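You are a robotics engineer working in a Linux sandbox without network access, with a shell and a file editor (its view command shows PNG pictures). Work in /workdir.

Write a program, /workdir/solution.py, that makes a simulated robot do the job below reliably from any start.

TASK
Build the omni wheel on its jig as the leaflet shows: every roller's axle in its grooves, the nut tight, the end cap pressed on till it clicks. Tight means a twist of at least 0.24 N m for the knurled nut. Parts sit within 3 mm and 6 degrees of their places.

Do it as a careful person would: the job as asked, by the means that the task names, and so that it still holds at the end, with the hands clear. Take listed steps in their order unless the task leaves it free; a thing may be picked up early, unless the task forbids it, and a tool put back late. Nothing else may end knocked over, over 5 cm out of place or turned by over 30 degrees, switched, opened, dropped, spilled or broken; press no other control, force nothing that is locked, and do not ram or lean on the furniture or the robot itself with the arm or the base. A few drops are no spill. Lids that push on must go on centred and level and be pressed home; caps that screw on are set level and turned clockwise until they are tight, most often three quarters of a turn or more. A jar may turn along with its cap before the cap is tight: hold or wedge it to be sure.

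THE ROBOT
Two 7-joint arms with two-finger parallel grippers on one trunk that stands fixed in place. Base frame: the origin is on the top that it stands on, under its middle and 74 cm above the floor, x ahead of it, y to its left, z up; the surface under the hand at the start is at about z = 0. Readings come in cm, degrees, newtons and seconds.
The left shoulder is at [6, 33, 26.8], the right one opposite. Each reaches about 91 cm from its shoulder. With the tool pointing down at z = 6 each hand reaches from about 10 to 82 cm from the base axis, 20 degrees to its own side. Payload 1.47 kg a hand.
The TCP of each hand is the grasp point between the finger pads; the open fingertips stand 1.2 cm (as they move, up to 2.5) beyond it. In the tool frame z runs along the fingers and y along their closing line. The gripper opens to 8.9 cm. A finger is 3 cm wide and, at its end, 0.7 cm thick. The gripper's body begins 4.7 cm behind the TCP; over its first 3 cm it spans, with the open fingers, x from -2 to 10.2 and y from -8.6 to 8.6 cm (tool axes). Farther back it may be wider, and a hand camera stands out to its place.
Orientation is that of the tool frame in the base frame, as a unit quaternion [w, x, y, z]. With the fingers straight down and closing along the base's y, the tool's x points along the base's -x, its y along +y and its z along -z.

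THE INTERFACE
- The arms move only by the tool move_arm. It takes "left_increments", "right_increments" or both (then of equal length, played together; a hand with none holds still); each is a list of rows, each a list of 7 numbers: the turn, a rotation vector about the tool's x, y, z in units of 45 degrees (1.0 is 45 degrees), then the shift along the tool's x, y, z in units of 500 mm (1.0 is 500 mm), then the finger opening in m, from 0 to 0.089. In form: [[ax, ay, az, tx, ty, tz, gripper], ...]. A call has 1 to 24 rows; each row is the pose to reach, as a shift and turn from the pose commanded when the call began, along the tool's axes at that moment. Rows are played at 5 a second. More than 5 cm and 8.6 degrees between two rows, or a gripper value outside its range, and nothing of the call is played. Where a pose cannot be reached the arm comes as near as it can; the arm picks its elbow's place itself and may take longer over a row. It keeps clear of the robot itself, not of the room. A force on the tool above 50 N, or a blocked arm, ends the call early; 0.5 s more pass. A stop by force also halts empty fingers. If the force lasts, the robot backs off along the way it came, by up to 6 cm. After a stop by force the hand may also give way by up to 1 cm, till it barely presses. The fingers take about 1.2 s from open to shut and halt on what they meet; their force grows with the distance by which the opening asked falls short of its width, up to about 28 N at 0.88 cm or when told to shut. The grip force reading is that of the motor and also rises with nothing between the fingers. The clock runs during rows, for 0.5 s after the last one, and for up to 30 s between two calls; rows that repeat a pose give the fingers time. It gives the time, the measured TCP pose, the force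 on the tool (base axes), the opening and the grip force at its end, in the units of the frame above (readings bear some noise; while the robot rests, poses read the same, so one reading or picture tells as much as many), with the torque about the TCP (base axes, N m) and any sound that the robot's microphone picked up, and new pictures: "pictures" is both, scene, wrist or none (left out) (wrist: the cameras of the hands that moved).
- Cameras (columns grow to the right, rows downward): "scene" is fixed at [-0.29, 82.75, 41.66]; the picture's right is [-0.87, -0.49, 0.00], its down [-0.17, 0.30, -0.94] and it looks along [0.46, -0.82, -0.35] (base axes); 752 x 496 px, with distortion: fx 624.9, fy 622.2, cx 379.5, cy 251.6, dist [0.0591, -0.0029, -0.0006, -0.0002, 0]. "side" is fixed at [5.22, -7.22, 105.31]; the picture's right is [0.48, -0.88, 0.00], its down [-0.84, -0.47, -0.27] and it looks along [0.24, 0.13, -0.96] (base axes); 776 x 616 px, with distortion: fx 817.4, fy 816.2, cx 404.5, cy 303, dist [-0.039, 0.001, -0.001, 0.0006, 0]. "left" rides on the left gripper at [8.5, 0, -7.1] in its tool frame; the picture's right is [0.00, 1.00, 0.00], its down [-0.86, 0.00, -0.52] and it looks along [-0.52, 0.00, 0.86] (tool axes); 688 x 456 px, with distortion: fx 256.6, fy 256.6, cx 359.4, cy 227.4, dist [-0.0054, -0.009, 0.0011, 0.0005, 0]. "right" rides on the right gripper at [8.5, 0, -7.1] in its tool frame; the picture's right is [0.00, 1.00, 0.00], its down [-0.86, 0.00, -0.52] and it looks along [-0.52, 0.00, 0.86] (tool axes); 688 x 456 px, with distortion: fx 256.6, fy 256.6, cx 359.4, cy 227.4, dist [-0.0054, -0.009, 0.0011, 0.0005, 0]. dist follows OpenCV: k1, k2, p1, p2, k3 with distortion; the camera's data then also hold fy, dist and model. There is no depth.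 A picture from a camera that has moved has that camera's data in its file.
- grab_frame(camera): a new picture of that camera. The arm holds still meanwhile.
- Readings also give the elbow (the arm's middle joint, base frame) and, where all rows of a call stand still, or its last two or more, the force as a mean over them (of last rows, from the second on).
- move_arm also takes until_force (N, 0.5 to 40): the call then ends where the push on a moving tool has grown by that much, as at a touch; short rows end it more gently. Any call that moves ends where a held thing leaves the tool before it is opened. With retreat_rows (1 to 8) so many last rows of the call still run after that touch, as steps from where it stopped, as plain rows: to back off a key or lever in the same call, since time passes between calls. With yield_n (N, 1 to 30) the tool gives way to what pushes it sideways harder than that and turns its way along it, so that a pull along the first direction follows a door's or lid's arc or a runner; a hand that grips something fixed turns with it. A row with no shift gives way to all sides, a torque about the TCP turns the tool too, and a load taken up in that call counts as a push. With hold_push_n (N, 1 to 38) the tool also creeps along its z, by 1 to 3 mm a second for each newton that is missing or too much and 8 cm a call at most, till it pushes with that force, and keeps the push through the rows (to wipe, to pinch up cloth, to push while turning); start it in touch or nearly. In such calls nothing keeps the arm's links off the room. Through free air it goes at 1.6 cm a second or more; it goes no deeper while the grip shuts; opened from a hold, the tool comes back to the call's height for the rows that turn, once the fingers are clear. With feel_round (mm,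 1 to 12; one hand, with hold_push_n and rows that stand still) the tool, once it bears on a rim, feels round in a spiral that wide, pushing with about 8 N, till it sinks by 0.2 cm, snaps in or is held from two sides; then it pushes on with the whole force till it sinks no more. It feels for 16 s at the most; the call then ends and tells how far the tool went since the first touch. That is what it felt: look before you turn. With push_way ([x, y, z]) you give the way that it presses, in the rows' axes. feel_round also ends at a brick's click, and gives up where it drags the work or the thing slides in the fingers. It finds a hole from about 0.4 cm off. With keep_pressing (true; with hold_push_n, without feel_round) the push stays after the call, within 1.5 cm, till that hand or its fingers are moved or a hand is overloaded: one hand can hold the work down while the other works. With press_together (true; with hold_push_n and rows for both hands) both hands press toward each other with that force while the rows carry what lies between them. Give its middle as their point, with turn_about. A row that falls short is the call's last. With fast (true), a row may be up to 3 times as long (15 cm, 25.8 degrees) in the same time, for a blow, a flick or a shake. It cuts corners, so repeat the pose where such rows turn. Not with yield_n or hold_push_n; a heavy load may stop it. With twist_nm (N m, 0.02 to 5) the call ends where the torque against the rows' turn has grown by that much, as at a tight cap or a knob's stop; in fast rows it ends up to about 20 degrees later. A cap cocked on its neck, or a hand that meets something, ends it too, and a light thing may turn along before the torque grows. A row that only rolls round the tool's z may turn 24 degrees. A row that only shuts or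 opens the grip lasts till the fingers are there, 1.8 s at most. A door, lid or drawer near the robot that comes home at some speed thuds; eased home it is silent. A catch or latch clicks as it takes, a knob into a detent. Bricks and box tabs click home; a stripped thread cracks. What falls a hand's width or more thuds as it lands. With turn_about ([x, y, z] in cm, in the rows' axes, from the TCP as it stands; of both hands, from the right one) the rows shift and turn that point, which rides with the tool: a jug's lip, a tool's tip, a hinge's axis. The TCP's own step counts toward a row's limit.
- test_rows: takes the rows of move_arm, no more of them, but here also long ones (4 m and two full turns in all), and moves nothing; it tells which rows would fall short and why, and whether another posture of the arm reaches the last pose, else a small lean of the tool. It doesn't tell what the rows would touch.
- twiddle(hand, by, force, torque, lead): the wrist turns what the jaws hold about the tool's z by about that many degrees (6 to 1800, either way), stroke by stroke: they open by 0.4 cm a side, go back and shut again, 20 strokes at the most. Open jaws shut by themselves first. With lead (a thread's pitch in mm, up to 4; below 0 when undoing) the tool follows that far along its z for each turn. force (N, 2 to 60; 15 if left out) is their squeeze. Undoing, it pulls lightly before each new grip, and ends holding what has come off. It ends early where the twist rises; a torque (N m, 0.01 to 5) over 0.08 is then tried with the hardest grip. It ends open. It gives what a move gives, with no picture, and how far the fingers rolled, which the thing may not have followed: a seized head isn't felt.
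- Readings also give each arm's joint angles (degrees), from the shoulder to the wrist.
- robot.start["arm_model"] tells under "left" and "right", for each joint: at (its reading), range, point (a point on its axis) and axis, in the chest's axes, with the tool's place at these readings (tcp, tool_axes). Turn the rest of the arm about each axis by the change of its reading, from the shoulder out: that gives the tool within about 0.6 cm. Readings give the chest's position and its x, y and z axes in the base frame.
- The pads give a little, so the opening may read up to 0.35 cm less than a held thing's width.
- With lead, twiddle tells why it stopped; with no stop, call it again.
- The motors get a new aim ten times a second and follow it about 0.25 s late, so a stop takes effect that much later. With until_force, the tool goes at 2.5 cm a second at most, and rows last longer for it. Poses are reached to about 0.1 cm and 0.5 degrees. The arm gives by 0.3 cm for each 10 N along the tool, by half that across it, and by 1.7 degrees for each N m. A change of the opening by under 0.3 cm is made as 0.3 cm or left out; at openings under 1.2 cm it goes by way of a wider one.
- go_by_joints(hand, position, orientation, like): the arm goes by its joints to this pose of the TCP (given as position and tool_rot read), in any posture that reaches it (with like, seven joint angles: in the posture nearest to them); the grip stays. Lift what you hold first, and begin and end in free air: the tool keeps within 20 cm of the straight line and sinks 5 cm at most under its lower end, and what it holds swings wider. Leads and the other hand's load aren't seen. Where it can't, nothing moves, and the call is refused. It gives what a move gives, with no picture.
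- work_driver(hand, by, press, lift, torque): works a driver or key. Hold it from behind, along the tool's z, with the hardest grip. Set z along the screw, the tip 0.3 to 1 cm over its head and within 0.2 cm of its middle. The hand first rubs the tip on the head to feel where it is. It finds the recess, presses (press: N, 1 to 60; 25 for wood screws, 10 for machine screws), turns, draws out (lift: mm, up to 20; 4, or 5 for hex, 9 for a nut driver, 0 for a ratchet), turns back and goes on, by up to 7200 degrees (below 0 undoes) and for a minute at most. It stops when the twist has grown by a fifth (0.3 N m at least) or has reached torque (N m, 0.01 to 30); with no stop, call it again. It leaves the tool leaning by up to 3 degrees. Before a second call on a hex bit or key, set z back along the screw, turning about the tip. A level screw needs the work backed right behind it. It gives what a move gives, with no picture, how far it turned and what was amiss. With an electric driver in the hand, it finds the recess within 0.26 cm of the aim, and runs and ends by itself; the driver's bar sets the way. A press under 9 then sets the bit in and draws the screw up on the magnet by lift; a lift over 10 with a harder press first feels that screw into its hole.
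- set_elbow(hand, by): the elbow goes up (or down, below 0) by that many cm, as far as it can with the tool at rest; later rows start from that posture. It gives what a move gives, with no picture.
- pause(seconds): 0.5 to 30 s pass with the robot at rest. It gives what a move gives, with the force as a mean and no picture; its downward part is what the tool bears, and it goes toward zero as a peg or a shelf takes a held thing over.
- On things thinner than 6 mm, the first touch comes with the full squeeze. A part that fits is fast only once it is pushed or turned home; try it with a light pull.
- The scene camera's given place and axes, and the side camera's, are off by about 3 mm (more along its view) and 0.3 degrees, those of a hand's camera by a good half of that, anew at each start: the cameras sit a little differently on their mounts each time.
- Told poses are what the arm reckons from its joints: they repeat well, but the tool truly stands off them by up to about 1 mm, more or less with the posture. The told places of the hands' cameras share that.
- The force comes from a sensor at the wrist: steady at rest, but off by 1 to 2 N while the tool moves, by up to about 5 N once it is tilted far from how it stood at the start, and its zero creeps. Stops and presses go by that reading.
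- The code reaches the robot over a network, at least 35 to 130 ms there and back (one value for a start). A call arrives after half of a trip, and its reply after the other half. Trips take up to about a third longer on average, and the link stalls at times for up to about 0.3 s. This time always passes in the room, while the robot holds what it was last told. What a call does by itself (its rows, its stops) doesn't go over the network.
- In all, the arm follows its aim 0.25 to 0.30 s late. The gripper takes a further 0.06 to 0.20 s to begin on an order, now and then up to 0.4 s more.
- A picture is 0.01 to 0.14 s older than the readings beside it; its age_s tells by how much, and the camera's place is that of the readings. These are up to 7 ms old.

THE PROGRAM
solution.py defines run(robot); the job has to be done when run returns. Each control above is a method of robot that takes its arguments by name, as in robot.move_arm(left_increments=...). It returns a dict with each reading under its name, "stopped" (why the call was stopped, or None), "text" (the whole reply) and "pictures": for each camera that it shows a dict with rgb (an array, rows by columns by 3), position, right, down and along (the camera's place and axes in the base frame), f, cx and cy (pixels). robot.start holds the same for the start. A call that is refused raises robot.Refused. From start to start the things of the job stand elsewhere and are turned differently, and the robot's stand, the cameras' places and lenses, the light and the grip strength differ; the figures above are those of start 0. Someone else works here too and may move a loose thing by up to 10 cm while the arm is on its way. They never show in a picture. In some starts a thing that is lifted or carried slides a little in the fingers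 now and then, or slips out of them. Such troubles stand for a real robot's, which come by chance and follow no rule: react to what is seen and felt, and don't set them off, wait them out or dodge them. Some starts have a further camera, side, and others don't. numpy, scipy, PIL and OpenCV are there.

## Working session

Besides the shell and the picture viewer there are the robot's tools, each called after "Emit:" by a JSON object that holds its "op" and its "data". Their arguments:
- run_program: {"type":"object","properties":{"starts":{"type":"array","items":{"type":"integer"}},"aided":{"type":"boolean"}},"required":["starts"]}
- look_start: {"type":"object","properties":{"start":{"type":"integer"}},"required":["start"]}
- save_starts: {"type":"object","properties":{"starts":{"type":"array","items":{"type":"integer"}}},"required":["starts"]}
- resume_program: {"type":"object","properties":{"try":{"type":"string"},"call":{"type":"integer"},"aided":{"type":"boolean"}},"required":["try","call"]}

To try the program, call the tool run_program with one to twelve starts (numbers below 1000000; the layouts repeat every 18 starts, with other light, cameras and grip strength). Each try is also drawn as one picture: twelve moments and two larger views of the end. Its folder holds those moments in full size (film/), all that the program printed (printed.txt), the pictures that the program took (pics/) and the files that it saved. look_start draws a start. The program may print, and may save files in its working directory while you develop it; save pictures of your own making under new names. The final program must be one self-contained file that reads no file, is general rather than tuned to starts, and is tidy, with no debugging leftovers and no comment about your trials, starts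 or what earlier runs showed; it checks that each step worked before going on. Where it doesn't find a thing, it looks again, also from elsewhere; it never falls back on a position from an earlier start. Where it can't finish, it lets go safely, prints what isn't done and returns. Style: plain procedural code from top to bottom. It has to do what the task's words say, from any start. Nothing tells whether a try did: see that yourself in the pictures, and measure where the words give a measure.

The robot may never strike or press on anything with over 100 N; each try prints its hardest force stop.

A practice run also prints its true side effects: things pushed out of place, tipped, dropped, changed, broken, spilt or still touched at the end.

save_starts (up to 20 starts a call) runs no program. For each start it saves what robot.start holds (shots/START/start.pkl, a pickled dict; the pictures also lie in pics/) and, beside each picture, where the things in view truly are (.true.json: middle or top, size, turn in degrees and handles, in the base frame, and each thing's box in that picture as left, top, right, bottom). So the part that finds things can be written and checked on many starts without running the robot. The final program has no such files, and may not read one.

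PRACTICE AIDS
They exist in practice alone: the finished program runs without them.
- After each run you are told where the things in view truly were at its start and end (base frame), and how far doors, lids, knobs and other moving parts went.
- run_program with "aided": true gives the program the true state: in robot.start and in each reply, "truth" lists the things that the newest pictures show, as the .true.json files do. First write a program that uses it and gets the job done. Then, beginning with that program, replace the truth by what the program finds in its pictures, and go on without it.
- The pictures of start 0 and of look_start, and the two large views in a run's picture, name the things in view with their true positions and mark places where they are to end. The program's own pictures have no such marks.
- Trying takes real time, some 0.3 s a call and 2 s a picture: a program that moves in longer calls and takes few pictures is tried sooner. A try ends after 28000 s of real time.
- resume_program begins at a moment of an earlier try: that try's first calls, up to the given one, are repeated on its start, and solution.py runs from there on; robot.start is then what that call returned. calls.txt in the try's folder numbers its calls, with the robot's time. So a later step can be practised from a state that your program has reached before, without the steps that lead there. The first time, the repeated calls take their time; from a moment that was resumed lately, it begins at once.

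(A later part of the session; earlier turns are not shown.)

```bash
cd /workdir && cat src/e_fit.py src/f_survey.py
```

```text
# ---------------------------------------------------------------- fitting shapes to pictures

COLOUR = {"jig": "grey", "hub": "steel", "inner spider": "blue", "middle spider": "grey", "outer spider": "orange",
          "roller": "dark", "washer": "steel", "nut": "dark", "cap": "red", "tray": "wood", "rest": "wood"}


def visible(thing, view, points, others):
    eye, seen = camera(view)[:3, 3], in_sight(view, points)
    for blocker in {id(t): t for t in [thing, *others]}.values():
        if rod_distance(blocker["pose"][:3, 3], thing["pose"][:3, 3], eye) < 14:
            seen[seen] = ~hides(blocker["kind"], blocker["pose"], points[seen], eye)
    return seen


def visible_edges(thing, view, others):
    """Pairs of close points along the edges that the view shows of a thing, in the thing's own frame."""
    points, along = outline(thing["kind"], thing["pose"], camera(view)[:3, 3])
    seen = visible(thing, view, points, others)
    return put(inv(thing["pose"]), np.stack([points, points + 0.2 * along])[:, seen])


def edges_in_picture(view, T, pairs):
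    """Pixels, normals and weights of edge points."""
    pixels, ahead = project(view, put(T, pairs))
    length = norm(ahead - pixels, axis=1) + 1e-6
    return pixels, (ahead - pixels)[:, ::-1] * [-1, 1] / length[:, None], np.minimum(length / 3, 1)


def nearest_edges(view, colour, pixels, normals, span):
    """How far along its normal each pixel is from a like edge of the picture, and whether there is one."""
    offsets = np.linspace(-span, span, int(5 * span) + 3)
    spots = pixels[:, None] + offsets[:, None] * normals[:, None]
    gx, gy = [sample(g, spots) for g in view["gradients"]]
    nx, ny = normals.T[:, :, None, None]
    across, along = norm(gx * nx + gy * ny, axis=2), norm(gy * nx - gx * ny, axis=2)
    contrast = across / (sample(view["image"], spots).mean(2) + 0.15)
    side = np.maximum(*[sample(view["colours"][colour], spots + s * normals[:, None]) for s in (-2, 2)])
    merit = np.sqrt(contrast) * (side + 0.3) * np.exp(-offsets ** 2 / (0.7 * span ** 2))
    merit *= (contrast > 0.025) & (along < 0.5 * across)
    merit = merit[:, 1:-1] * (across[:, 1:-1] > across[:, :-2]) * (across[:, 1:-1] >= across[:, 2:])
    rows, k = np.arange(len(pixels)), merit.argmax(1) + 1
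    wide = max(1, round(0.8 / (offsets[1] - offsets[0])))
    a, b, c = [across[rows, np.clip(k + d, 0, len(offsets) - 1)] for d in (-wide, 0, wide)]
    shift = np.clip(0.5 * (a - c) / np.minimum(a - 2 * b + c, -1e-9), -0.6, 0.6)
    return offsets[k] + shift * wide * (offsets[1] - offsets[0]), merit.max(1) > 0


def pixel_rates(view, points, centre, axes):
    """How the pixels of points move for each of the six steps of nudged() about a centre."""
    rate = np.stack([project(view, points + d) - project(view, points - d) for d in 0.01 * np.eye(3)], -1) / 0.02
    return np.concatenate([rate @ axes, np.radians(np.cross((points - centre)[:, None], rate)) @ axes], -1)


def fit(groups, views, slack, others=(), axes=np.eye(3), error=0.3, calibrate=False):
    """Fits groups of things, each moving as one, to the views. slack: how far they may be off in the six steps
    of nudged(); error: how far their edges may be off. With calibrate, the camera's mount is fitted as well."""
    hand, starts = views[0]["hand"], [group[0]["pose"] for group in groups]
    members = [(i, thing, inv(starts[i]) @ thing["pose"]) for i, group in enumerate(groups) for thing in group]
    mount, others = NOW[hand]["told mount"] if calibrate else MOUNT[hand], [*others, *itertools.chain(*groups)]
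    slack = np.r_[np.tile(slack, len(groups)), np.array([0.3, 0.3, 0.3, 0.4, 0.4, 0.4]) * calibrate] + 1e-5
    steps = np.array([np.zeros(6)] * len(groups) + [step_between(mount, MOUNT[hand], mount[:3, :3])])
    for stage, share in enumerate([2.3, 2.3, 1.6, 1.1, 0.8, 0.5, 0.3, 0.2, 0, 0]):
        if stage in (0, 5):
            sights = [(i, thing, view, visible_edges(thing, view, others)) for i, thing, _ in members for view in views]
        H, g = np.diag(slack ** -2), -steps.ravel() / slack ** 2
        for i, thing, view, pairs in sights:
            if pairs.shape[1] < 8:
                continue
            eye, T, points = camera(view), thing["pose"], put(thing["pose"], pairs[0])
            span = max(1.6, share * error * view["lens"]["f"] / norm(T[:3, 3] - eye[:3, 3]))
            pixels, normals, weight = edges_in_picture(view, T, pairs)
            miss, found = nearest_edges(view, COLOUR[thing["kind"]], pixels, normals, span)
            J = np.zeros((len(miss), *steps.shape))
            J[:, i] = np.einsum("nk,nkj->nj", normals, pixel_rates(view, points, groups[i][0]["pose"][:3, 3], axes))
            if calibrate:
                J[:, -1] = -np.einsum("nk,nkj->nj", normals, pixel_rates(view, points, eye[:3, 3], eye[:3, :3]))
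            J = J.reshape(len(miss), -1)
            weight = weight * found / (1 + (miss / (span / 3)) ** 2) / math.sqrt(1 + weight.sum() / 10) / 0.35 ** 2
            H, g = H + J.T @ (J * weight[:, None]), g + J.T @ (miss * weight)
        steps += np.linalg.solve(H, g).reshape(-1, 6)
        for i, thing, relative in members:
            thing["pose"] = nudged(starts[i], steps[i], axes) @ relative
        MOUNT[hand] = nudged(mount, steps[-1], mount[:3, :3])


def agreement(thing, views, others=()):
    """From 0 to 1: how far the views show the thing's edges and its colour where its pose puts them."""
    colour, sums = COLOUR[thing["kind"]], np.zeros(4)
    for view in views:
        pairs, points = visible_edges(thing, view, others), skin(thing)[:500]
        ray = camera(view)[:3, 3] - points
        points = points[visible(thing, view, points + 0.3 * ray / norm(ray, axis=1)[:, None], others)]
        if pairs.shape[1] and len(points):
            pixels, normals, weight = edges_in_picture(view, thing["pose"], pairs)
            miss, found = nearest_edges(view, colour, pixels, normals, 2)
            tint = sample(view["colours"][colour], project(view, points)).mean()
            sums += [weight @ (found * between(miss, -1.1, 1.1, 0.6)), weight.sum(), tint * weight.sum(), 1]
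    return sums[0] / (sums[1] + 3) * min(1, sums[2] / (sums[1] + 1e-6) / 0.5)


# ---------------------------------------------------------------- finding things on the table

PIXEL = 0.2
BARREL = np.array([(s * z, s * barrel(z)) for s in (1, -1) for z in np.linspace(-2.33, 2.33, 9)])
# Faces seen from above (height, outlines), the turn after which they repeat, and the height of the thing's origin.
FACES = {
    "jig": ([(0.81, [oblong(5.37, 5.37)])], 90, 0),
    "hub": ([(0.58, [circle(2.3)]), (5.89, [circle(1.2)]), (9.06, [circle(0.5)])], 5, 0),
    "inner spider": ([(1.65, [star(0), oblong(1.14, 1.14)])], 90, 0),
    "middle spider": ([(2.92, [star(45), oblong(1.14, 1.14)])], 90, 0),
    "outer spider": ([(0.9, [star(45), oblong(1.14, 1.14)])], 90, 0),
    "roller": ([(1.7, [BARREL])], 180, 1.7),
    "washer": ([(0.4, [circle(1.9), circle(0.6)])], 5, 0),
    "nut": ([(1.1, [circle(1.72)])], 5, 0),
    "cap": ([(0.9, [circle(1.1)])], 5, 0),
    "tray": ([(1.5, [oblong(9.2, 3.2)])], 180, 0),
}


def plan_view(views, colour, height, low, high):
    """The views laid onto a level plane: a map of one colour, and the edge field."""
    xs, ys = [np.arange(a, b, PIXEL) for a, b in zip(low, high)]
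    grid = np.dstack([*np.meshgrid(xs, ys), np.full((len(ys), len(xs)), height)])
    maps, total = np.zeros(grid.shape, np.float32), 1e-3
    for view in views:
        coarse, eye = cv2.resize(grid, None, fx=0.25, fy=0.25), camera(view)[:3, 3]
        weight = cv2.erode(in_sight(view, coarse).astype(np.float32), np.ones((3, 3)))
        weight *= (20 * (eye[2] - height)) ** 2 / norm(coarse - eye, axis=2) ** 4
        weight, pixels = cv2.resize(weight, grid.shape[1::-1])[..., None], project(view, grid)
        maps += weight * np.dstack([sample(view["colours"][colour], pixels), edge_field(sample(view["image"], pixels), 0.06)])
        total = total + weight
    return maps / total


def template(loops, yaw):
    """Weights that score a plan view for a face: its colour inside and not around it, and its edges."""
    half = int(max(norm(loop, axis=1).max() for loop in loops) / PIXEL) + 5
    loops = [np.round((loop @ pose(yaw=yaw)[:2, :2].T / PIXEL + half + 0.375) * 4).astype(np.int32) for loop in loops]
    mask = cv2.resize(cv2.fillPoly(np.zeros((8 * half + 4,) * 2, np.float32), loops, 1), (2 * half + 1,) * 2,
                      interpolation=cv2.INTER_AREA)
    ring = cv2.dilate(mask, np.ones((7, 7))) - mask
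    field = edge_field(np.dstack([cv2.GaussianBlur(mask, (0, 0), 0.8) / 10] * 3), 0.1)
    return np.dstack([mask / mask.sum() - 0.5 * ring / ring.sum(), field / norm(field, axis=2).sum()])


def candidates(kind, views, low, high, count, level=0):
    """The likeliest poses of a kind of thing within a rectangle of the table."""
    faces, period, origin = FACES[kind]
    low, high, yaws = np.subtract(low, 9), np.add(high, 9), np.arange(0, period, 10 if kind == "roller" else 5)
    scores = []
    for height, loops in faces:
        maps = plan_view(views, COLOUR[kind], height + level, low, high)
        scores.append([sum(cv2.filter2D(maps[..., c], -1, weights[..., c]) for c in range(3))
                       for weights in [template(loops, yaw) for yaw in yaws]])
    scores = (np.mean(scores, 0) + np.min(scores, 0))[:, 45:-45, 45:-45] / 2
    best, found = scores.max(0), []
    while len(found) < count and best.max() > 0.25:
        row, column = np.unravel_index(best.argmax(), best.shape)
        place = [*(low + 9 + PIXEL * np.array([column, row])), origin + level]
        found.append({"kind": kind, "pose": pose(place, yaws[scores[:, row, column].argmax()]), "score": best.max()})
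        cv2.circle(best, (int(column), int(row)), int((5 if kind == "tray" else 2) / PIXEL), 0, -1)
    return found


def refine(thing, views):
    """Fits a thing that lies loose and tells how well the views agree with it."""
    kind, start, others = thing["kind"], thing["pose"], [t for t in THINGS if t is not thing]
    views = sorted(views, key=lambda view: norm((camera(view) - start)[:3, 3]) + 99 * (not in_sight(view, start[None, :3, 3])[0]))[:3]

    def trial(T, slack, doubt=0):
        copy = {**thing, "pose": T}
        fit([[copy]], views, slack, others, pose(yaw=yaw_of(T))[:3, :3])
        sunk = max(0, -0.25 - skin(copy)[:, 2].min())
        return agreement(copy, views, others) - doubt - sunk, copy["pose"]

    def best_of(trials):
        return max(trials, key=lambda option: option[0])

    if kind == "roller":
        slack = [0.5, 0.5, 0.5, 0, 12, 10]
        best = trial(start, slack)
        if best[0] < 0.65:
            place = [*best[1][:2, 3], max(1.75, best[1][2, 3])]
            best = best_of([best] + [trial(pose(place, yaw_of(best[1]), pitch), slack) for pitch in (0, -20, 20)])
    else:
        turns = {"hub": range(-45, 45, 15), "nut": (0, 15)}.get(kind, [0])
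        best = best_of(trial(start @ pose(yaw=turn), [0.5, 0.5, 0, 0, 0, 8]) for turn in turns)
        if len(views) > 1 and kind in GRIPS and (best[0] < 0.6 or start[2, 3] > 1.2):  # it may lie on something
            best = best_of([best, trial(best[1], [0.5, 0.5, 0.6, 7, 7, 8], 0.15 * (start[2, 3] < 1.2))])
    thing["pose"] = best[1]
    return best[0]


# ---------------------------------------------------------------- survey

WANTED = {"jig": 1, "tray": 2, "inner spider": 1, "middle spider": 1, "outer spider": 1, "roller": 8,
          "washer": 1, "nut": 1, "cap": 1, "hub": 1}
TABLE = (-3, -58), (56, 52)
SURE = 0.38   # agreement from which a thing counts as seen
CLEAR = 0.48  # agreement times score from which a find needs no look from elsewhere


def known(kind):
    return [thing for thing in THINGS if thing["kind"] == kind]


def built(kind=None):
    return [thing for thing in THINGS if thing.get("built") and kind in (None, thing["kind"])]


def loose(kind=None):
    return [thing for thing in THINGS if not thing.get("built") and thing["kind"] in ([kind] if kind else GRIPS)]


def apart(a, b):
    return norm(a["pose"][:2, 3] - b["pose"][:2, 3])


def survey_views(x, yaw, near=None):
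    """Looks down on the table from a row of places: all six, or the three nearest to a given y."""
    stations = list(zip(["left"] * 3 + ["right"] * 3, (5, 21, 37, -5, -20, -35)))
    if near is not None:
        stations = [s for s in stations if s in sorted(stations, key=lambda s: abs(s[1] - near))[:3]]
    return [look(hand) for hand, y in stations if travel(hand, pose([x, y, 29], yaw, 26) @ DOWN)]


def measure_room(views):
    """Finds where the table ends at the wall on the right and at the leaflet's foot."""
    table = plan_view(views, "table", 0, (15, -85), (70, 45))[..., 0]
    rows = np.flatnonzero(table[:, :int(25 / PIXEL)].mean(1) > 0.5)
    strip = cv2.blur(table, (1, int(42 / PIXEL)), borderType=cv2.BORDER_REPLICATE)[int(65 / PIXEL):int(105 / PIXEL)]
    column = np.argmax(strip.min(0) < 0.1)
    row = strip[:, min(column + 3, strip.shape[1] - 1)].argmin()
    ROOM.update(wall=-85 + PIXEL * rows[0], leaflet=pose([15 + PIXEL * column - 0.4, -20 + PIXEL * row, 0]))


def is_new(thing):
    """Whether a thing can be where it seems to be, and isn't one that is known already."""
    points = skin(thing)[:500]
    inside = sum(solid_at(shape(t["kind"]), put(inv(t["pose"] @ shape(t["kind"])["frame"]), points)).mean() for t in built())
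    return (inside < 0.25 and room_distance(thing["pose"][:3, 3]) > 0
            and all(norm((thing["pose"] - t["pose"])[:3, 3]) > 1.6 for t in known(thing["kind"])))


def detect(kind, views, low, high, levels=None, least=CLEAR):
    """Adds the missing things of a kind that the views show in a rectangle, on the table or at the given levels."""
    before, levels = len(THINGS), levels or ([0, 1.0] if kind == "washer" else [0])
    found = [thing for level in levels for thing in candidates(kind, views, low, high, WANTED[kind] + 2, level)]
    for thing in sorted(found, key=lambda t: -t["score"])[:WANTED[kind] + 4]:
        if len(known(kind)) < WANTED[kind] and is_new(thing):
            merit = refine(thing, views)
            log("detect", kind, describe(thing), "score %.2f merit %.2f" % (thing["score"], merit))  # dbg
            if merit > SURE and merit * thing["score"] > least and is_new(thing):
                THINGS.append(thing)
    return len(THINGS) > before


def add_rest(washer, views):
    """The wooden rest under the washer shows by its two ends."""
    yaws = range(0, 180, 5)
    ends = np.array([put(pose(washer["pose"][:3, 3], yaw), oblong(2.25, 0.55) @ np.eye(2, 3)) for yaw in yaws])
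    wood = sum(sample(view["colours"]["wood"], project(view, ends)) * in_sight(view, ends) for view in views).sum(1)
    THINGS.append({"kind": "rest", "pose": pose(washer["pose"][:3, 3] * [1, 1, 0], yaws[wood.argmax()])})


def calibrate(hand, survey):
    """Finds the true mount of a hand's camera from looks at the jig from all round; gives the jig's pose by it."""
    jig, near = known("jig")[0], []
    for yaw in (0, -90, 180, 90) if hand == "left" else (0, 90, 180, -90):
        T = pose(jig["pose"][:3, 3], yaw) @ pose([3, 0, 14]) @ DOWN
        if travel(hand, T) and not move(hand, T):
            near.append(look(hand))
    views, marks = near + [view for view in survey if view["hand"] == hand], [dict(thing) for thing in THINGS]
    for error in (0.45, 0.25, 0.12):
        fit([[t] for t in marks], views, [0.4, 0.4, 0, 0, 0, 3], error=error, calibrate=True)
        marks[1:] = [t for t in marks[1:] if error > 0.4 or agreement(t, views) > 0.3]
    log("calibrate", hand, len(near), step_between(NOW[hand]["told mount"], MOUNT[hand], MOUNT[hand][:3, :3]).round(3),  # dbg
        [(describe(t), round(agreement(t, near), 2)) for t in marks])  # dbg
    return marks[0]["pose"]


def survey():
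    """Finds the room, the jig and the parts, and brings both hands and their cameras into one frame."""
    ROOM.update(wall=-53.0, leaflet=pose([43, 0, 0]))
    views = survey_views(31, 0)
    measure_room(views)
    for kind, count in WANTED.items():
        THINGS.extend(candidates(kind, views, *TABLE, count) if kind == "jig" or "spider" in kind else [])
    jigs = [calibrate(hand, views) for hand in HANDS]
    for hand, jig in zip(HANDS, jigs):
        NOW[hand]["offset"] = (np.mean(jigs, 0) - jig)[:3, 3]
        note_aim(hand, nudged(aimed(hand), NOW[hand]["offset"]))
    for view in views:
        view["tool"] = nudged(view["tool"], NOW[view["hand"]]["offset"])
    THINGS[:] = [{"kind": "jig", "pose": nudged(jigs[0], step_between(*jigs) / 2), "built": True}]
    for kind in list(WANTED)[1:]:
        detect(kind, views, *TABLE)
    for washer in known("washer"):
        add_rest(washer, views)


def search(kind, near=None):
    """Looks for the missing things of a kind on the table and on the wheel: from near a place, then from all sides."""
    middle, top, seen = built()[0]["pose"][:2, 3], max(skin(thing)[:, 2].max() for thing in built()), []
    areas = [(*TABLE, None), (middle - 8, middle + 8, [*np.arange(0.8, top, 0.9)])]
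    for x, yaw, y in [(31, 0, near)] * (near is not None) + [(31, 0, None), (22, 0, None), (20, 180, None)]:
        views = survey_views(x, yaw, y)
        draw("search", [], views)  # dbg
        seen += views
        if views and any(detect(kind, views, *area) for area in areas):
            return True
    return bool(seen) and any(detect(kind, seen, *area, least=0) for area in areas[::-1])
```

```bash
cd /workdir && cat src/g_pick.py
```

```text
# ---------------------------------------------------------------- picking up

# Width between the fingers, height of the grip on the part, how far the fingertips go beyond it, and turns.
GRIPS = {
    "hub": (2.17, 4.3, 1.5, range(0, 360, 90)),
    "inner spider": (4.84, 1.27, 0.75, range(0, 360, 90)),
    "middle spider": (4.84, 2.54, 1.0, range(45, 360, 90)),
    "outer spider": (4.84, 0.5, 0.3, range(45, 360, 90)),
    "roller": (2.75, 0, 0.65, (0, 180)),
    "washer": (3.8, 0.2, 0.5, range(0, 360, 15)),
    "nut": (3.46, 0.7, 0.45, range(15, 360, 30)),
    "cap": (2.2, 0.7, 0.35, range(0, 360, 15)),
}
AXLE = 6.0    # a roller that is hemmed in can be taken by the ends of its axle
HOVER = 5.5
REGRIP = 40   # cost of having to put a part down and take it anew


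def obstacles(place, things):
    """Points on the room and on things around a place, thinned out with their distance."""
    grid = place * [1, 1, 0] + np.mgrid[-15:15:0.6, -15:15:0.6, 0.3:20:0.6].reshape(3, -1).T
    points = np.vstack([grid[abs(room_distance(grid) + 0.1) < 0.4]] + [skin(thing) for thing in things])
    points = points[norm(points[:, :2] - place[:2], axis=1) < np.minimum(16, 6.5 + 1.6 * points[:, 2])]
    cell = np.where(norm(points - place, axis=1) < 5.5, 0.2, 0.5)[:, None]
    return points[np.unique((points // cell + 512) @ [1 << 20, 1 << 10, 1], return_index=True)[1]]


def gripper_gap(T, opening, points):
    """The least gap between the points and the gripper on its way along its own axis to T."""
    low, high = gripper_boxes(opening)
    x, y, z = put(inv(T), points).T.astype(np.float32)
    near = (x > -6) & (x < 11.5) & (abs(y) < 9.5) & (z < np.where((abs(x) < 3) & (abs(y) < opening / 2 + 3), 4, -1))
    x, y, z = x[near, None], y[near, None], z[near, None]
    outside = np.array([np.maximum(x - high[:, 0], low[:, 0] - x), np.maximum(y - high[:, 1], low[:, 1] - y), z - high[:, 2]])
    return (norm(np.maximum(outside, 0), axis=0) + np.minimum(outside.max(0), 0)).min(initial=2)


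def grip_choices(kind):
    """Grips on a kind of part: cost, whether it only serves to shift the part, width, turn, leans and place on the pads."""
    closed, _, beyond, yaws = GRIPS[kind]
    leaning = [(pitch, shift) for pitch in (-15, 15, -30, 30, -45, 45) for shift in (0, math.copysign(0.9, pitch))]
    choices = [(closed, yaw, pitch, 0, shift, beyond) for yaw in yaws for pitch, shift in [(0, 0)] + leaning]
    if "spider" in kind:  # leaning fingers reach the floors of the notches with one corner
        choices = [(closed, yaw, 0, 0, 0, beyond) for yaw in yaws] + [
            (3.98, yaw, 28 * side, 0, 1.2 * side, 0.27) for yaw in yaws for side in (1, -1)]
    if kind == "roller":
        leaning += [(0, 0), (0, -0.8), (0, 0.8)]
        choices = [(closed, yaw, pitch, roll, shift, depth) for yaw in yaws for pitch, shift in leaning
                   for roll in (0, -12, 12, -24, 24, -36, 36) for depth in (beyond, 0.3)]
        choices += [(closed, yaw, pitch, roll, shift, depth) for yaw in yaws for pitch in (0, -15, 15)
                    for roll in (0, -12, 12) for shift in (0, -1.25, 1.25) for depth in (0.3, 0, -0.3)]
        choices += [(AXLE, yaw, pitch, 0, shift, 0.6) for yaw in (90, -90) for pitch, shift in leaning]
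    for across, yaw, pitch, roll, shift, depth in set(choices):
        poor = across != closed or pitch != 0 or abs(shift) > 1 or depth < 0.2
        cost = 0.3 * abs(pitch) + 0.4 * abs(roll) + 15 * abs(shift) + 60 * max(0, beyond - depth) * (kind == "roller")
        yield cost + REGRIP * poor + 15 * (across == AXLE), poor, across, yaw, pitch, roll, shift, depth


def grasps(thing, choice, points):
    """The tool pose for a choice of grip, with each opening at which the fingers get there clear of the points."""
    kind, (cost, poor, closed, yaw, pitch, roll, shift, depth) = thing["kind"], choice
    T = thing["pose"] @ pose([0, 0, GRIPS[kind][1]], yaw, pitch, roll) @ DOWN @ pose([shift, 0, depth - fingertip(closed)])
    tips = put(T, np.c_[oblong(1.5, closed / 2 + 0.9), np.full(4, fingertip(closed))])
    short = max(0, 0.12 - tips[:, 2].min()) / -T[2, 2]
    if T[2, 2] > -0.65 or depth - short < {"washer": 0.05, "roller": min(0.25, depth)}.get(kind, 0.15):
        return
    T = backed(T, short)
    for play in (1.6, 0.8):
        gap = gripper_gap(T, closed + play, points)
        gap = min(gap, gripper_gap(T, closed, points) + 0.1) if gap > 0.03 else gap
        if gap > 0.03:
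            yield {"cost": cost + 60 * short + 6 * (play < 1) + 150 * max(0, 0.6 - gap) ** 2,
                   "tool": T, "closed": closed, "opening": closed + play, "poor": poor}
        if gap > 0.5 or gap < -0.45:
            break


def backed(T, distance):
    return T @ pose([0, 0, -distance])


def plan_grasp(thing, things, handicap):
    """The best grip on a thing that lies among others and the hand for it, given a further cost for each hand."""
    best, place = {"cost": 400, "hand": None, "thing": thing}, thing["pose"][:3, 3]
    if thing["kind"] == "roller":
        thing["pose"] = pose(place, yaw_of(thing["pose"]), -math.degrees(math.asin(thing["pose"][2, 0])))
    handicap = {hand: handicap.get(hand, 0) + norm(place[:2] - ARM[hand]["point"][0, :2]) / 8 for hand in HANDS}
    points = obstacles(place, [t for t in things if t is not thing])
    for choice in sorted(grip_choices(thing["kind"])):
        if choice[0] + min(handicap.values()) > best["cost"]:
            break
        for way, hand in itertools.product(grasps(thing, choice, points), HANDS):
            T, cost = way["tool"], way["cost"] + handicap[hand]
            for step in [step_between(T, tried) for side, tried in TRIED if side == hand]:
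                cost += 20 * (norm(step) < 3) + 8 * (norm(step[:3]) < 2)
            if cost < best["cost"]:
                cost += postures(hand, [above(backed(T, HOVER)), backed(T, HOVER), T])[1].min(initial=1000)
            if cost < best["cost"]:
                best.update(way, cost=cost, hand=hand)
    log("plan", thing["kind"], describe(thing), "cost %.0f" % best["cost"], best["hand"], best["hand"] and (step_between(thing["pose"], best["tool"] @ DOWN, thing["pose"][:3, :3])[:3].round(1), Rotation.from_matrix((inv(thing["pose"]) @ best["tool"] @ DOWN)[:3, :3]).as_euler("ZYX", degrees=True).round(), round(best["opening"], 2), "POOR" * best["poor"]))  # dbg
    return best


def clear_to_go(hand, T):
    """Whether the arm can go straight on to T with the gripper clear of everything."""
    q, ok = reach(hand, joints(hand)[None], T, 10)
    points = obstacles(T[:3, 3], THINGS)
    return ok[0] and posture_cost(hand, q)[0] < 100 and clear_of_other(hand, q, joints(other(hand))) and all(
        gripper_gap(nudged(T, share * step_between(T, tool(hand))), NOW[hand]["opening"], points) > 1 for share in (0, 0.3, 0.6))


def side_look(hand):
    """A second look from a little to one side."""
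    for x, y in ((-5, 5), (-5, -5), (-7, 0), (0, 6), (0, -6)):
        aside = aimed(hand) @ pose([x, y, -1.5])
        if clear_to_go(hand, aside) and not move(hand, aside):
            return [look(hand)]
    return []


def forget(thing):
    THINGS[:] = [t for t in THINGS if t is not thing]


def find_again(thing):
    log("LOST", thing["kind"], describe(thing))  # dbg
    forget(thing)
    return search(thing["kind"], thing["pose"][1, 3])


def holds(hand):
    return bool(NOW[hand]["thing"]) and abs(width(hand) - NOW[hand]["closed"] + 0.1) < 0.4


def let_go(hand):
    """Opens the fingers a little and draws the hand back."""
    grip(hand, min(8.9, max(width(hand), NOW[hand]["closed"]) + 0.6))
    NOW[hand]["thing"] = None
    move(hand, backed(aimed(hand), 2), step=0.5)
    move(hand, raised(aimed(hand), 4))


def check_load(hand):
    """Whether the hand still has its part; if not, looks for the part, first below the hand."""
    thing = NOW[hand]["thing"]
    if holds(hand):
        return True
    thing["pose"], NOW[hand]["thing"] = tool(hand), None
    find_again(thing)
    return False


def pick(plan):
    """Looks at a thing closely and grips it. Tells whether the hand has it."""
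    thing, hand, T, closed = plan["thing"], plan["hand"], plan["tool"], plan["closed"]
    before, grasp = thing["pose"], inv(thing["pose"]) @ T
    if not travel(hand, backed(T, HOVER), T) or move(hand, backed(T, HOVER), plan["opening"]):
        TRIED.append((hand, T))
        return False
    views = side_look(hand) if thing["kind"] in ("roller", "hub") else []
    if views:
        move(hand, backed(T, HOVER))
    views.append(look(hand))
    was = describe(thing)  # dbg
    merit = refine(thing, views)
    log("pick", was, "->", describe(thing), "merit %.2f" % merit, versus(thing))  # dbg
    draw("pick", [thing], views)  # dbg
    if merit < SURE:
        find_again(thing)
        return False
    T, change = thing["pose"] @ grasp, step_between(before, thing["pose"])
    gap = gripper_gap(T, plan["opening"], obstacles(T[:3, 3], [t for t in THINGS if t is not thing]))
    if norm(change[:3]) > 0.6 or norm(change[3:5]) > 8 or abs(change[5]) > 16 or gap < -0.05:
        log("NOTE plan anew", change, round(gap, 2))  # dbg
        return False
    TRIED.append((hand, T))
    if move(hand, backed(T, 2.5)) or (move(hand, T, step=0.3, until_force=5) and norm((tool(hand) - T)[:3, 3]) > 0.3):
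        log("NOTE not reached", step_between(T, tool(hand)), forces(hand))  # dbg
        move(hand, backed(aimed(hand), 3), step=1)
        return False
    grip(hand, max(1.25, closed - 1.1))
    log("gripped", forces(hand), NOW["reply"][hand + "_gripper_force"], step_between(T, tool(hand)))  # dbg
    reached = nudged(T, step_between(T, tool(hand), T[:3, :3]) * [1, 0, 1, 0, 1, 0], T[:3, :3])
    NOW[hand].update(thing=thing, held=inv(reached) @ thing["pose"], closed=closed, origin=thing["pose"])
    if not holds(hand):
        log("NOTE bad grip")  # dbg
        let_go(hand)
    return holds(hand)


def lift_out(hand):
    """Lifts the part that has just been gripped. Tells whether the hand still has it."""
    thing = NOW[hand]["thing"]
    move(hand, backed(aimed(hand), 3), step=1)
    if room_distance(skin(thing) * [1, 1, 0] + [0, 0, 9.7]).min() < 1 and thing["pose"][0, 3] < 20:
        move(hand, nudged(aimed(hand), [4, 0, 1]), step=1)  # out from under the plate on the mast
    lift(hand)
    return check_load(hand)


def check_grip(hand, view):
    """Measures how the part sits in the fingers, where it may have slid, and tells how well the view agrees."""
    thing, axes = NOW[hand]["thing"], view["tool"][:3, :3]
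    turns = [0.5, 0.7 if thing["kind"] == "roller" else 2, 1.5]
    sinks = np.arange(0.3, 3.3 if thing["kind"] == "hub" else 1.3, 0.4)
    guesses = [([0, 0, 0], [0.07, 0.05, 0.03, *turns], 0)] + [([0, 0, z], [0.04, 0.05, 0.3, *turns], 0.05) for z in sinks]
    guesses += [([x, 0, z, 0, pitch, 0], [0.2, 0.05, 0.2, 0.5, 6, 1.5], 0.09)
                for pitch in (0, -10, 10, -22, 22) for x in (0, -0.6, 0.6) for z in [-0.4, 0, *sinks[1:]]]
    best = {"merit": -1}
    for count, (start, slack, doubt) in enumerate(guesses):
        if count > len(sinks) and best["merit"] > 0.5:
            break
        trial = {**thing, "pose": nudged(view["tool"] @ NOW[hand]["held"], start, axes)}
        fit([[trial]], [view], slack, built(), axes, 0.15)
        trial["merit"] = agreement(trial, [view], built()) - doubt
        trial["count"] = count  # dbg
        best = max(best, trial, key=lambda t: t["merit"])
    thing["pose"], held = best["pose"], inv(view["tool"]) @ best["pose"]
    log("  grip", step_between(NOW[hand]["held"], held), "merit %.2f" % best["merit"], best["count"], versus(thing))  # dbg
    if best["merit"] > SURE:
        NOW[hand]["held"] = held
    return best["merit"]


def best_turn(hand, thing, held, target, leans, height):
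    """Of a held part's poses that look alike at the target, the one that suits the arm and leaves the gripper
    most room when the part is a given height above it: cost, room and turn."""
    if thing["kind"] == "roller":
        roll = math.degrees(math.atan2(-held[2, 1], -held[2, 2]))
        turns = [(abs(lean - leans[0]) / 2, pose(roll=lean) @ pose(yaw=flip) @ pose(roll=roll))
                 for lean in leans for flip in (0, 180)]
    else:
        turns = [(0, pose(yaw=yaw)) for yaw in range(0, 360, 45 if thing["kind"] in ("washer", "nut", "cap") else 90)]
    options, points = [], obstacles(target[:3, 3], [t for t in THINGS if t is not thing])
    across = AXLE if thing["kind"] == "roller" and abs(held[1, 0]) > 0.7 else GRIPS[thing["kind"]][0]
    for cost, turn in turns:
        T = target @ turn @ inv(held)
        gap = gripper_gap(raised(T, height), across + 0.6, points)
        costs = postures(hand, [above(T), raised(T, 6), T])[1]
        options.append((cost + costs.min(initial=1000) + 100 * max(0, 0.5 - gap) ** 2, gap, turn))
    return min(options, key=lambda option: option[0])


def finished_wheel():
    return {"kind": "wheel", "pose": known("jig")[0]["pose"]}


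def free_spots(hand, near):
    """Places on the table with room all round for the held part, best near a point and in reach of both hands."""
    thing = NOW[hand]["thing"]
    spots = np.mgrid[14:54:1.0, -44:44:1.0, 8:9].reshape(3, -1).T
    points = np.vstack([skin(t)[::7, :2] for t in [*THINGS, finished_wheel()] if t is not thing])
    room = np.minimum(cKDTree(points).query(spots[:, :2])[0], room_distance(spots) - 4)
    room -= 6.2 if "spider" in thing["kind"] else 3.2
    cost = 15 * np.maximum(0, 2 - room) ** 2 + 1000 * (room < 0.3) + norm(spots[:, :2] - near, axis=1) / 4
    cost += 3 * np.maximum(0, 14.5 - norm(spots[:, :2] - finished_wheel()["pose"][:2, 3], axis=1)) ** 2
    for side in HANDS:
        far = norm(spots[:, :2] - ARM[side]["point"][0, :2], axis=1)
        cost += ((far < 28) | (far > 62)) * (1000 if side == hand else REGRIP)
    found = []
    for spot in spots[np.argsort(cost)[:(cost < 1000).sum()]] * [1, 1, 0]:
        if len(found) < 14 and all(norm(spot - earlier) > 4 for earlier in found):
            found.append(spot)
    return [spot + [0, 0, 1.39 * (thing["kind"] == "roller")] for spot in found]


def put_down(hand, target):
    T = target @ inv(NOW[hand]["held"])
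    if not move(hand, raised(T, 0.6), step=0.4, until_force=5):
        move(hand, raised(T, -0.5), step=0.08, until_force=3)
    log("  set down", step_between(target, tool(hand) @ NOW[hand]["held"]), forces(hand))  # dbg
    NOW[hand]["thing"].update({"pose": target, "tries": 0, "hard": False, "in the way": False})
    let_go(hand)


def low_way(hand, target):
    """Tool poses that take the gripped part straight to the target, just over what lies between, or None."""
    thing, start = NOW[hand]["thing"], aimed(hand)
    step = step_between(start, target @ inv(NOW[hand]["held"]))
    way = [nudged(start, share * step) for share in np.linspace(0, 1, 2 + int(norm(step[:3])))]
    points = np.vstack([obstacles(T[:3, 3], [t for t in THINGS if t is not thing]) for T in way[::-4] + way[:1]])
    swept = np.vstack([put(T @ inv(start), skin(thing)[:300]) for T in way])
    under = (cKDTree(swept[:, :2]).query(points[:, :2])[0] < 0.8) & (points[:, 2] < 8)
    least = points[under, 2].max(initial=0) - swept[:, 2].min() + 0.6
    for height in np.arange(max(least, 0.6), 4.5):
        lifted, q = [raised(T, height) for T in way], joints(hand)[None]
        for T in [*lifted, raised(way[-1], height / 2), way[-1]]:
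            q, ok = reach(hand, q, T, 5)
            if not (ok[0] and posture_cost(hand, q)[0] < 1000 and clear_of_other(hand, q, joints(other(hand)))):
                return None
            if gripper_gap(T, width(hand) + 0.3, points) < 0.4:
                break
        else:
            return lifted
    return None


def shift_aside(hand):
    """Carries a part that has a poor grip low over the table to a free spot. Tells whether the hand is rid of it."""
    thing = NOW[hand]["thing"]
    for spot in free_spots(hand, thing["pose"][:2, 3]):
        target = pose(spot, yaw_of(thing["pose"]))
        way = low_way(hand, target)
        log("  low way", spot, way and round(way[0][2, 3] - aimed(hand)[2, 3], 1))  # dbg
        if way:
            stopped = move(hand, way[0], step=0.5) or move(hand, way[-1], step=0.5, until_force=6)
            if check_load(hand) and not stopped:
                put_down(hand, target)
            break
    return not holds(hand)


def set_down(hand):
    """Puts the held part down on a free spot of the table, or else back where it came from."""
    thing, state = NOW[hand]["thing"], NOW[hand]
    for place in [pose(spot, yaw) for spot in free_spots(hand, [30, 0]) for yaw in (0, 90)] + [None]:
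        cost, _, turn = (0, 0, None) if place is None else best_turn(hand, thing, state["held"], place, [0], 0)
        target = state["origin"] if place is None else place @ turn
        log("  spot", target[:3, 3], "cost %.0f" % cost)  # dbg
        if not holds(hand) or (cost < 60 and travel(hand, target @ inv(state["held"]))):
            break
    else:
        target = pose(tool(hand)[:3, 3] * [1, 1, 0]) @ pose([0, 0, state["origin"][2, 3]])
    if holds(hand):
        move(hand, raised(target @ inv(state["held"]), 4.5), until_force=8)
    if check_load(hand):
        view = look(hand)
        check_grip(hand, view)
        draw("aside", [thing], [view])  # dbg
        put_down(hand, target)
```

```bash
cd /workdir && cat src/h_place.py src/i_finish.py src/z_run.py
```

```text
# ---------------------------------------------------------------- building in

STUD_TOP = 11.87
# Height of each part when built in, height above that at which it first meets the wheel, and at which it is let go.
STACK = {"hub": (2.8, 1.35, 0), "inner spider": (3.4, 5.29, 1.3), "middle spider": (5.07, 3.62, 0),
         "outer spider": (8.0, 0.69, 0), "washer": (8.9, 2.97, 0.4), "nut": (9.3, 2.57, 1.4), "cap": (11.0, 0.87, 0),
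         "roller": (None, 1.1, 0)}


def seat(kind, slot):
    """Where a part belongs, from the jig and the parts built in so far."""
    if kind == "roller":
        spider_kind, turn, axle = ("inner spider", 0, 1.45) if slot < 4 else ("middle spider", 45, 2.72)
        return built(spider_kind)[0]["pose"] @ pose(yaw=turn + 90 * slot) @ pose([SEAT, 0, axle], 90)
    return pose([*built()[0]["pose"][:2, 3], STACK[kind][0]], yaw_of(top_layer()[0]["pose"]))


def top_layer():
    """The uppermost of jig, hub and spiders, and what lies on it."""
    parts = built()
    return parts[max(i for i, thing in enumerate(parts) if thing["kind"] in ("jig", "hub") or "spider" in thing["kind"]):]


def check_wheel(views):
    """Measures where the wheel stands as seen from this posture of the arm; hub and spiders have some play."""
    before = [built()[0]["pose"], top_layer()[0]["pose"]]  # dbg
    fit([built()], views, [0.1, 0.1, 0, 0, 0, 0.1], THINGS, error=0.2)
    if built("hub"):
        fit([built()[1:]], views, [0, 0, 0, 0, 0, 1.5], THINGS, error=0.3)
    if built("inner spider") and not built("outer spider"):
        fit([top_layer()], views, [0.04, 0.04, 0, 0, 0, 1], THINGS, error=0.15)
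    log("  wheel", step_between(before[0], built()[0]["pose"])[[0, 1, 5]], "top", step_between(before[1], top_layer()[0]["pose"])[[0, 1, 5]], versus(top_layer()[0]))  # dbg


def downward(hand):
    return (tool(hand)[:3, :3].T @ [0, 0, -1]).tolist()


def push(hand, force=6):
    move(hand, None, rest=7, hold_push_n=force, push_way=downward(hand))


def wiggle(hand):
    """Turns and shifts the held part a very little to and fro while it presses down."""
    axes, rows = tool(hand)[:3, :3], []
    for phase in np.radians(np.arange(0, 1080, 45)):
        size = min(1, phase / 3, (6 * np.pi - 0.78 - phase) / 3)
        turn, shift = [0, 0, 1.6 * size * math.sin(phase * 2 / 3)], 0.1 * size * np.array([math.cos(phase), math.sin(phase), 0])
        rows.append([*(turn @ axes / 45), *(shift @ axes / 50), NOW[hand]["opening"] / 100])
    call("move_arm", **{hand + "_increments": np.array(rows).tolist()}, hold_push_n=5, push_way=downward(hand))
    note_aim(hand, tool(hand))


def feel(hand, force=8):
    move(hand, None, rest=3, hold_push_n=force, feel_round=3, push_way=downward(hand))


def load_height(hand):
    return (tool(hand) @ NOW[hand]["held"])[2, 3]


def lower_in(hand, entry, bottom, margin):
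    """Lowers the held part past the height at which it meets the wheel to the bottom, working it past what it catches on."""
    remedies = [feel, push] * 2 if NOW[hand]["thing"]["kind"] in ("nut", "washer") else [push, wiggle, feel] * 2
    for _ in range(12):
        height = load_height(hand)
        slow = height > entry - 0.3 or height < bottom + 1.5
        goal = bottom - 0.15 if height < bottom + 1.8 else entry - 0.6 if slow else bottom + 1.2
        stopped = move(hand, raised(aimed(hand), goal - height), step=0.08 if slow else 0.25, until_force=4 if slow else 6)
        log("  lowered to %.2f" % (load_height(hand) - bottom), bool(stopped), forces(hand))  # dbg
        if stopped and load_height(hand) > bottom + margin and holds(hand):
            view = look(hand)
            check_grip(hand, view)
            draw("caught", [NOW[hand]["thing"]] + built(), [view])  # dbg
        if load_height(hand) < bottom + margin or not holds(hand) or (stopped and not remedies):
            break
        if stopped:
            name = remedies[0].__name__  # dbg
            remedies.pop(0)(hand)
            log("  %s to %.2f" % (name, load_height(hand) - bottom), forces(hand))  # dbg
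    return holds(hand) and load_height(hand) < bottom + margin


def turn_in_seat(hand, thing, held, slot):
    """How a part held thus is best turned in its seat, or None if the hand can't put it in."""
    kind = thing["kind"]
    cost, gap, turn = best_turn(hand, thing, held, seat(kind, slot), (24, 32) if slot < 4 else (14, 22), STACK[kind][2])
    log("  turn in seat", hand, kind, slot, "cost %.0f gap %.2f" % (cost, gap))  # dbg
    if kind == "roller":
        firm = abs(held[0, 3]) < 1.1 and held[2, 3] < fingertip(GRIPS[kind][0]) - 0.08
        return turn if cost < 200 and firm and abs(held[1, 0]) < 0.5 and gap > -0.05 else None
    return turn if cost < 200 and -held[2, 2] > 0.99 else None


def line_up(hand, slot):
    """Brings the held part just over its seat, correcting by sight on the way. Gives its turn in the seat, or None."""
    thing = NOW[hand]["thing"]
    kind = thing["kind"]
    bottom, entry, _ = STACK[kind]

    def aim(height):
        return raised(seat(kind, slot) @ turn @ inv(NOW[hand]["held"]), height)

    turn = turn_in_seat(hand, thing, NOW[hand]["held"], slot)
    if turn is None or not travel(hand, aim(0)):
        return None
    clear = entry + 3.5 if kind in ("roller", "hub") else STUD_TOP + 1.5 - bottom
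    for height in (clear, entry + 0.6):
        if not holds(hand) or move(hand, aim(height), step=2 if height == clear else 0.5, until_force=8):
            return None
        view = look(hand)
        merit = check_grip(hand, view)
        check_wheel([view])
        draw("insert", [thing] + built(), [view])  # dbg
        if merit < SURE:
            return None
        move(hand, aim(height))
    move(hand, aim(entry + 0.3))
    log("  miss", step_between(tool(hand), aim(entry + 0.3)))  # dbg
    return turn


def miss_from_seat(thing, target, views):
    """Fits a part at or somewhat over its seat: how far it is off, and how well the views agree."""
    axes, trials = pose(yaw=yaw_of(target))[:3, :3], []
    for height in (0, 0.4, 0.8, 1.2):
        trial = {**thing, "pose": raised(target, height)}
        if thing["kind"] == "nut":
            trial["pose"] = max([trial["pose"] @ pose(yaw=yaw) for yaw in range(0, 30, 6)],
                                key=lambda T: agreement({**thing, "pose": T}, views, built()))
        others = [t for t in THINGS if t is not thing]
        fit([[trial]], views, [0.2, 0.2, 0.3, 0 if thing["kind"] == "roller" else 2, 2, 3], others, axes, 0.2)
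        trials.append((agreement(trial, views, others) - 0.05 * (height > 0), trial["pose"]))
    merit, thing["pose"] = max(trials, key=lambda t: t[0])
    return step_between(target, thing["pose"], axes), merit


def check_seat(thing, target, views):
    """Looks whether a part that has been let go lies in its seat; if not, it counts as loose where it is seen."""
    miss, merit = miss_from_seat(thing, target, views)
    log("  placed", miss, "merit %.2f" % merit, versus(thing))  # dbg
    draw("placed", [thing] + built(), views)  # dbg
    x, y, z, roll, pitch, yaw = abs(miss)
    if thing["kind"] == "roller":
        seated = x < 0.45 and y + 2.7 * math.radians(yaw) < 0.24 and z < 0.25 and pitch < 6
    else:
        seated = max(x, y, z) < 0.27 and max(roll, pitch) < (3 if "spider" in thing["kind"] else 6)
    forget(thing)
    if merit > SURE:
        T = nudged(target, [0, 0, 0, 0, 0, miss[5] * (thing["kind"] != "roller")]) if seated else thing["pose"]
        THINGS.append({"kind": thing["kind"], "pose": T, "built": seated, "step": thing["step"]})
    log("NOTE not seated") if not (seated and merit > SURE) else None  # dbg
    return seated and merit > SURE


def look_at_wheel(hand):
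    views = [look(hand)] + side_look(hand)
    check_wheel(views)
    return views


def check_rollers(hand):
    """Looks again at the rollers of the top layer, one of which may have left its grooves."""
    for thing in top_layer()[1:]:
        T = pose(seat(*thing["step"])[:3, 3], yaw_of(seat(*thing["step"])) + 90) @ pose([0, 0, 9]) @ DOWN
        if thing["kind"] == "roller" and any(travel(hand, T @ pose(yaw=turn)) and not move(hand, T @ pose(yaw=turn))
                                             for turn in (0, 90, -90, 180)):
            views = look_at_wheel(hand)
            check_seat(thing, seat(*thing["step"]), views)


def screw_down(hand, thing):
    """Runs the nut, which has been started on the stud, down and tightens it. Tells whether it is seen to be down."""
    axis = seat("nut", 0)[:3, 3] * [1, 1, 0] + [0, 0, 9.9 + fingertip(3.2)]
    T = pose(axis, yaw_of(aimed(hand) @ DOWN)) @ DOWN
    grip(hand, 4.8)
    NOW[hand]["thing"] = None
    for attempt in range(3):
        move(hand, raised(T, max(0, aimed(hand)[2, 3] - T[2, 3])))
        move(hand, T, step=0.3, until_force=6)
        stopped = None
        for turn in [-360] * (attempt > 0) + [900] * 5:
            stopped = call("twiddle", hand=hand, by=turn, force=15, torque=0.35 if turn > 0 else 0.8,
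                           lead=math.copysign(1.5, turn))["stopped"]
            note_aim(hand, tool(hand))
            log("  twiddled", turn, stopped, forces(hand))  # dbg
            if stopped and turn > 0:
                break
        grip(hand, 4.8)
        T = pose(axis, yaw_of(aimed(hand) @ DOWN)) @ DOWN
        move(hand, raised(T, 5))
        views = look_at_wheel(hand)
        miss, merit = miss_from_seat(thing, seat("nut", 0), views)
        log("  nut", miss, "merit %.2f" % merit, versus(thing))  # dbg
        if merit < SURE or norm(miss[:2]) > 0.5:
            forget(thing)
            return False
        if "rose to the torque" in str(stopped) and miss[2] < 0.27:
            return check_seat(thing, seat("nut", 0), views)
    raise RuntimeError("the nut is on the stud but doesn't run down tight")


def press_on(hand):
    """Presses the held cap onto the stud till it clicks."""
    NOW["heard"] = ""
    move(hand, raised(aimed(hand), -1.0), step=0.08, until_force=3)
    for press, force in ((feel, 14), (push, 20), (feel, 26)):
        if holds(hand) and not clicked():
            press(hand, force)
            log("  pressed", force, "%.2f" % (load_height(hand) - STACK["cap"][0]), forces(hand))  # dbg
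    return clicked()


def clicked():
    return "snap" in NOW["heard"] or "click" in NOW["heard"]


def build_in(hand, step):
    """Puts the held part into the wheel; if it won't go in, puts it down on the table."""
    thing, (kind, slot) = NOW[hand]["thing"], step
    _, entry, release = STACK[kind]
    thing["step"], stuck = step, 0
    for _ in range(3):
        turn = line_up(hand, slot)
        if turn is None:
            break
        checkpoint("over_" + kind) if kind in ("nut", "cap") else None  # dbg
        target = seat(kind, slot) @ turn
        if press_on(hand) if kind == "cap" else lower_in(hand, target[2, 3] + entry, target[2, 3] + release,
                                                         0.5 if kind == "hub" else 0.24):
            thing["pose"] = target
            if kind == "nut":
                return screw_down(hand, thing)
            let_go(hand)
            views = look_at_wheel(hand)
            return check_seat(thing, seat(kind, slot) @ turn, views)
        stuck += 1
        lift(hand)
    lift(hand)
    if check_load(hand):
        set_down(hand)
    if stuck > 1 and "spider" in kind:
        check_rollers(hand)
    return False


# ---------------------------------------------------------------- the job

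ORDER = [("hub", 0), ("inner spider", 0), *[("roller", k) for k in range(4)], ("middle spider", 0),
         *[("roller", k) for k in range(4, 8)], ("outer spider", 0), ("washer", 0), ("nut", 0), ("cap", 0)]


def in_the_way(thing):
    """Whether a loose part would lie on or under the wheel, or so near to it that it could hardly be gripped."""
    wheel = finished_wheel()
    if thing["kind"] == "hub" or apart(thing, wheel) > 17:
        return False
    if norm(skin(thing)[:, :2] - wheel["pose"][:2, 3], axis=1).min() < 6.7:
        return True
    fixed = [t for t in THINGS if t["kind"] not in GRIPS]
    with_wheel, without = [plan_grasp(thing, things, {})["cost"] for things in (fixed + [wheel], fixed)]
    log("in the way?", thing["kind"], describe(thing), round(with_wheel), round(without))  # dbg
    return with_wheel > without + 20


def take_one(things, handicap):
    """Picks up whichever of the things is easiest to get at. Gives the hand that has it, or None."""
    plans = []
    for thing in sorted(things, key=lambda t: apart(t, built()[0]) + 50 * t.get("hard", 0)):
        plans.append(plan_grasp(thing, THINGS, handicap))
        thing["hard"] = plans[-1]["cost"] > 35
        if not thing["hard"]:
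            break
    plan = min(plans, key=lambda option: option["cost"])
    thing, hand = plan["thing"], plan["hand"]
    thing["tries"] = thing.get("tries", 0) + 1
    if not hand or not pick(plan) or (plan["poor"] and shift_aside(hand)):
        return None
    return hand if lift_out(hand) else None


def clear_the_jig():
    """Moves the parts that are in the wheel's way to free spots of the table."""
    for _ in range(12):
        for thing in loose():
            if "in the way" not in thing:
                thing["in the way"] = in_the_way(thing)
        things = [thing for thing in loose() if thing["in the way"] and thing.get("tries", 0) < 5]
        if not things:
            break
        hand = take_one(things, {})
        if hand:
            set_down(hand)
        checkpoint("aside")  # dbg


def try_step(step):
    """One attempt to fetch a part and build it in, with the hand that can put it in if both reach it."""
    kind, slot = step
    closed, height, beyond, yaws = GRIPS[kind]
    plain = inv(pose([0, 0, height], yaws[0]) @ DOWN @ pose([0, 0, beyond - fingertip(closed)]))
    handicap = {hand: 2 * REGRIP * (turn_in_seat(hand, {"kind": kind}, plain, slot) is None) for hand in HANDS}
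    hand = take_one(loose(kind), handicap)
    if hand:
        build_in(hand, step)


def steps_left():
    return [step for step in ORDER if step not in [thing.get("step") for thing in built()]]


def build_wheel():
    attempts = dict.fromkeys(ORDER, 0)
    while steps_left():
        step = steps_left()[0]
        checkpoint("step%d" % len(built()))  # dbg
        attempts[step] += 1
        if attempts[step] > 12:
            raise RuntimeError(f"the {step[0]} could not be built in")
        for thing in loose(step[0]) if attempts[step] % 5 == 0 else []:
            forget(thing)
        for kind in GRIPS:
            if len(known(kind)) < WANTED[kind] and not search(kind) and kind == step[0] and not loose(kind):
                raise RuntimeError(f"the {kind} is not to be found")
        clear_the_jig()
        if loose(step[0]):
            try_step(step)


def run(robot):
    NOW.update(robot=robot, reply=robot.start, heard="")
    for hand in HANDS:
        NOW[hand] = {"opening": 8.9, "offset": np.zeros(3), "thing": None}
        note_aim(hand, tool(hand))
    load_arms(robot.start)
    load_cameras(robot.start) if not RESUME else None
    try:
        restore() or survey()
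        log([(t["kind"], describe(t)) for t in THINGS])  # dbg
        build_wheel()
    except (RuntimeError, robot.Refused) as trouble:
        print("Stopped:", trouble)
    for hand in HANDS:
        if holds(hand):
            set_down(hand)
        park(hand)
    print("Not built in: " + ", ".join(kind for kind, _ in steps_left()) if steps_left() else "The wheel is built.")
```

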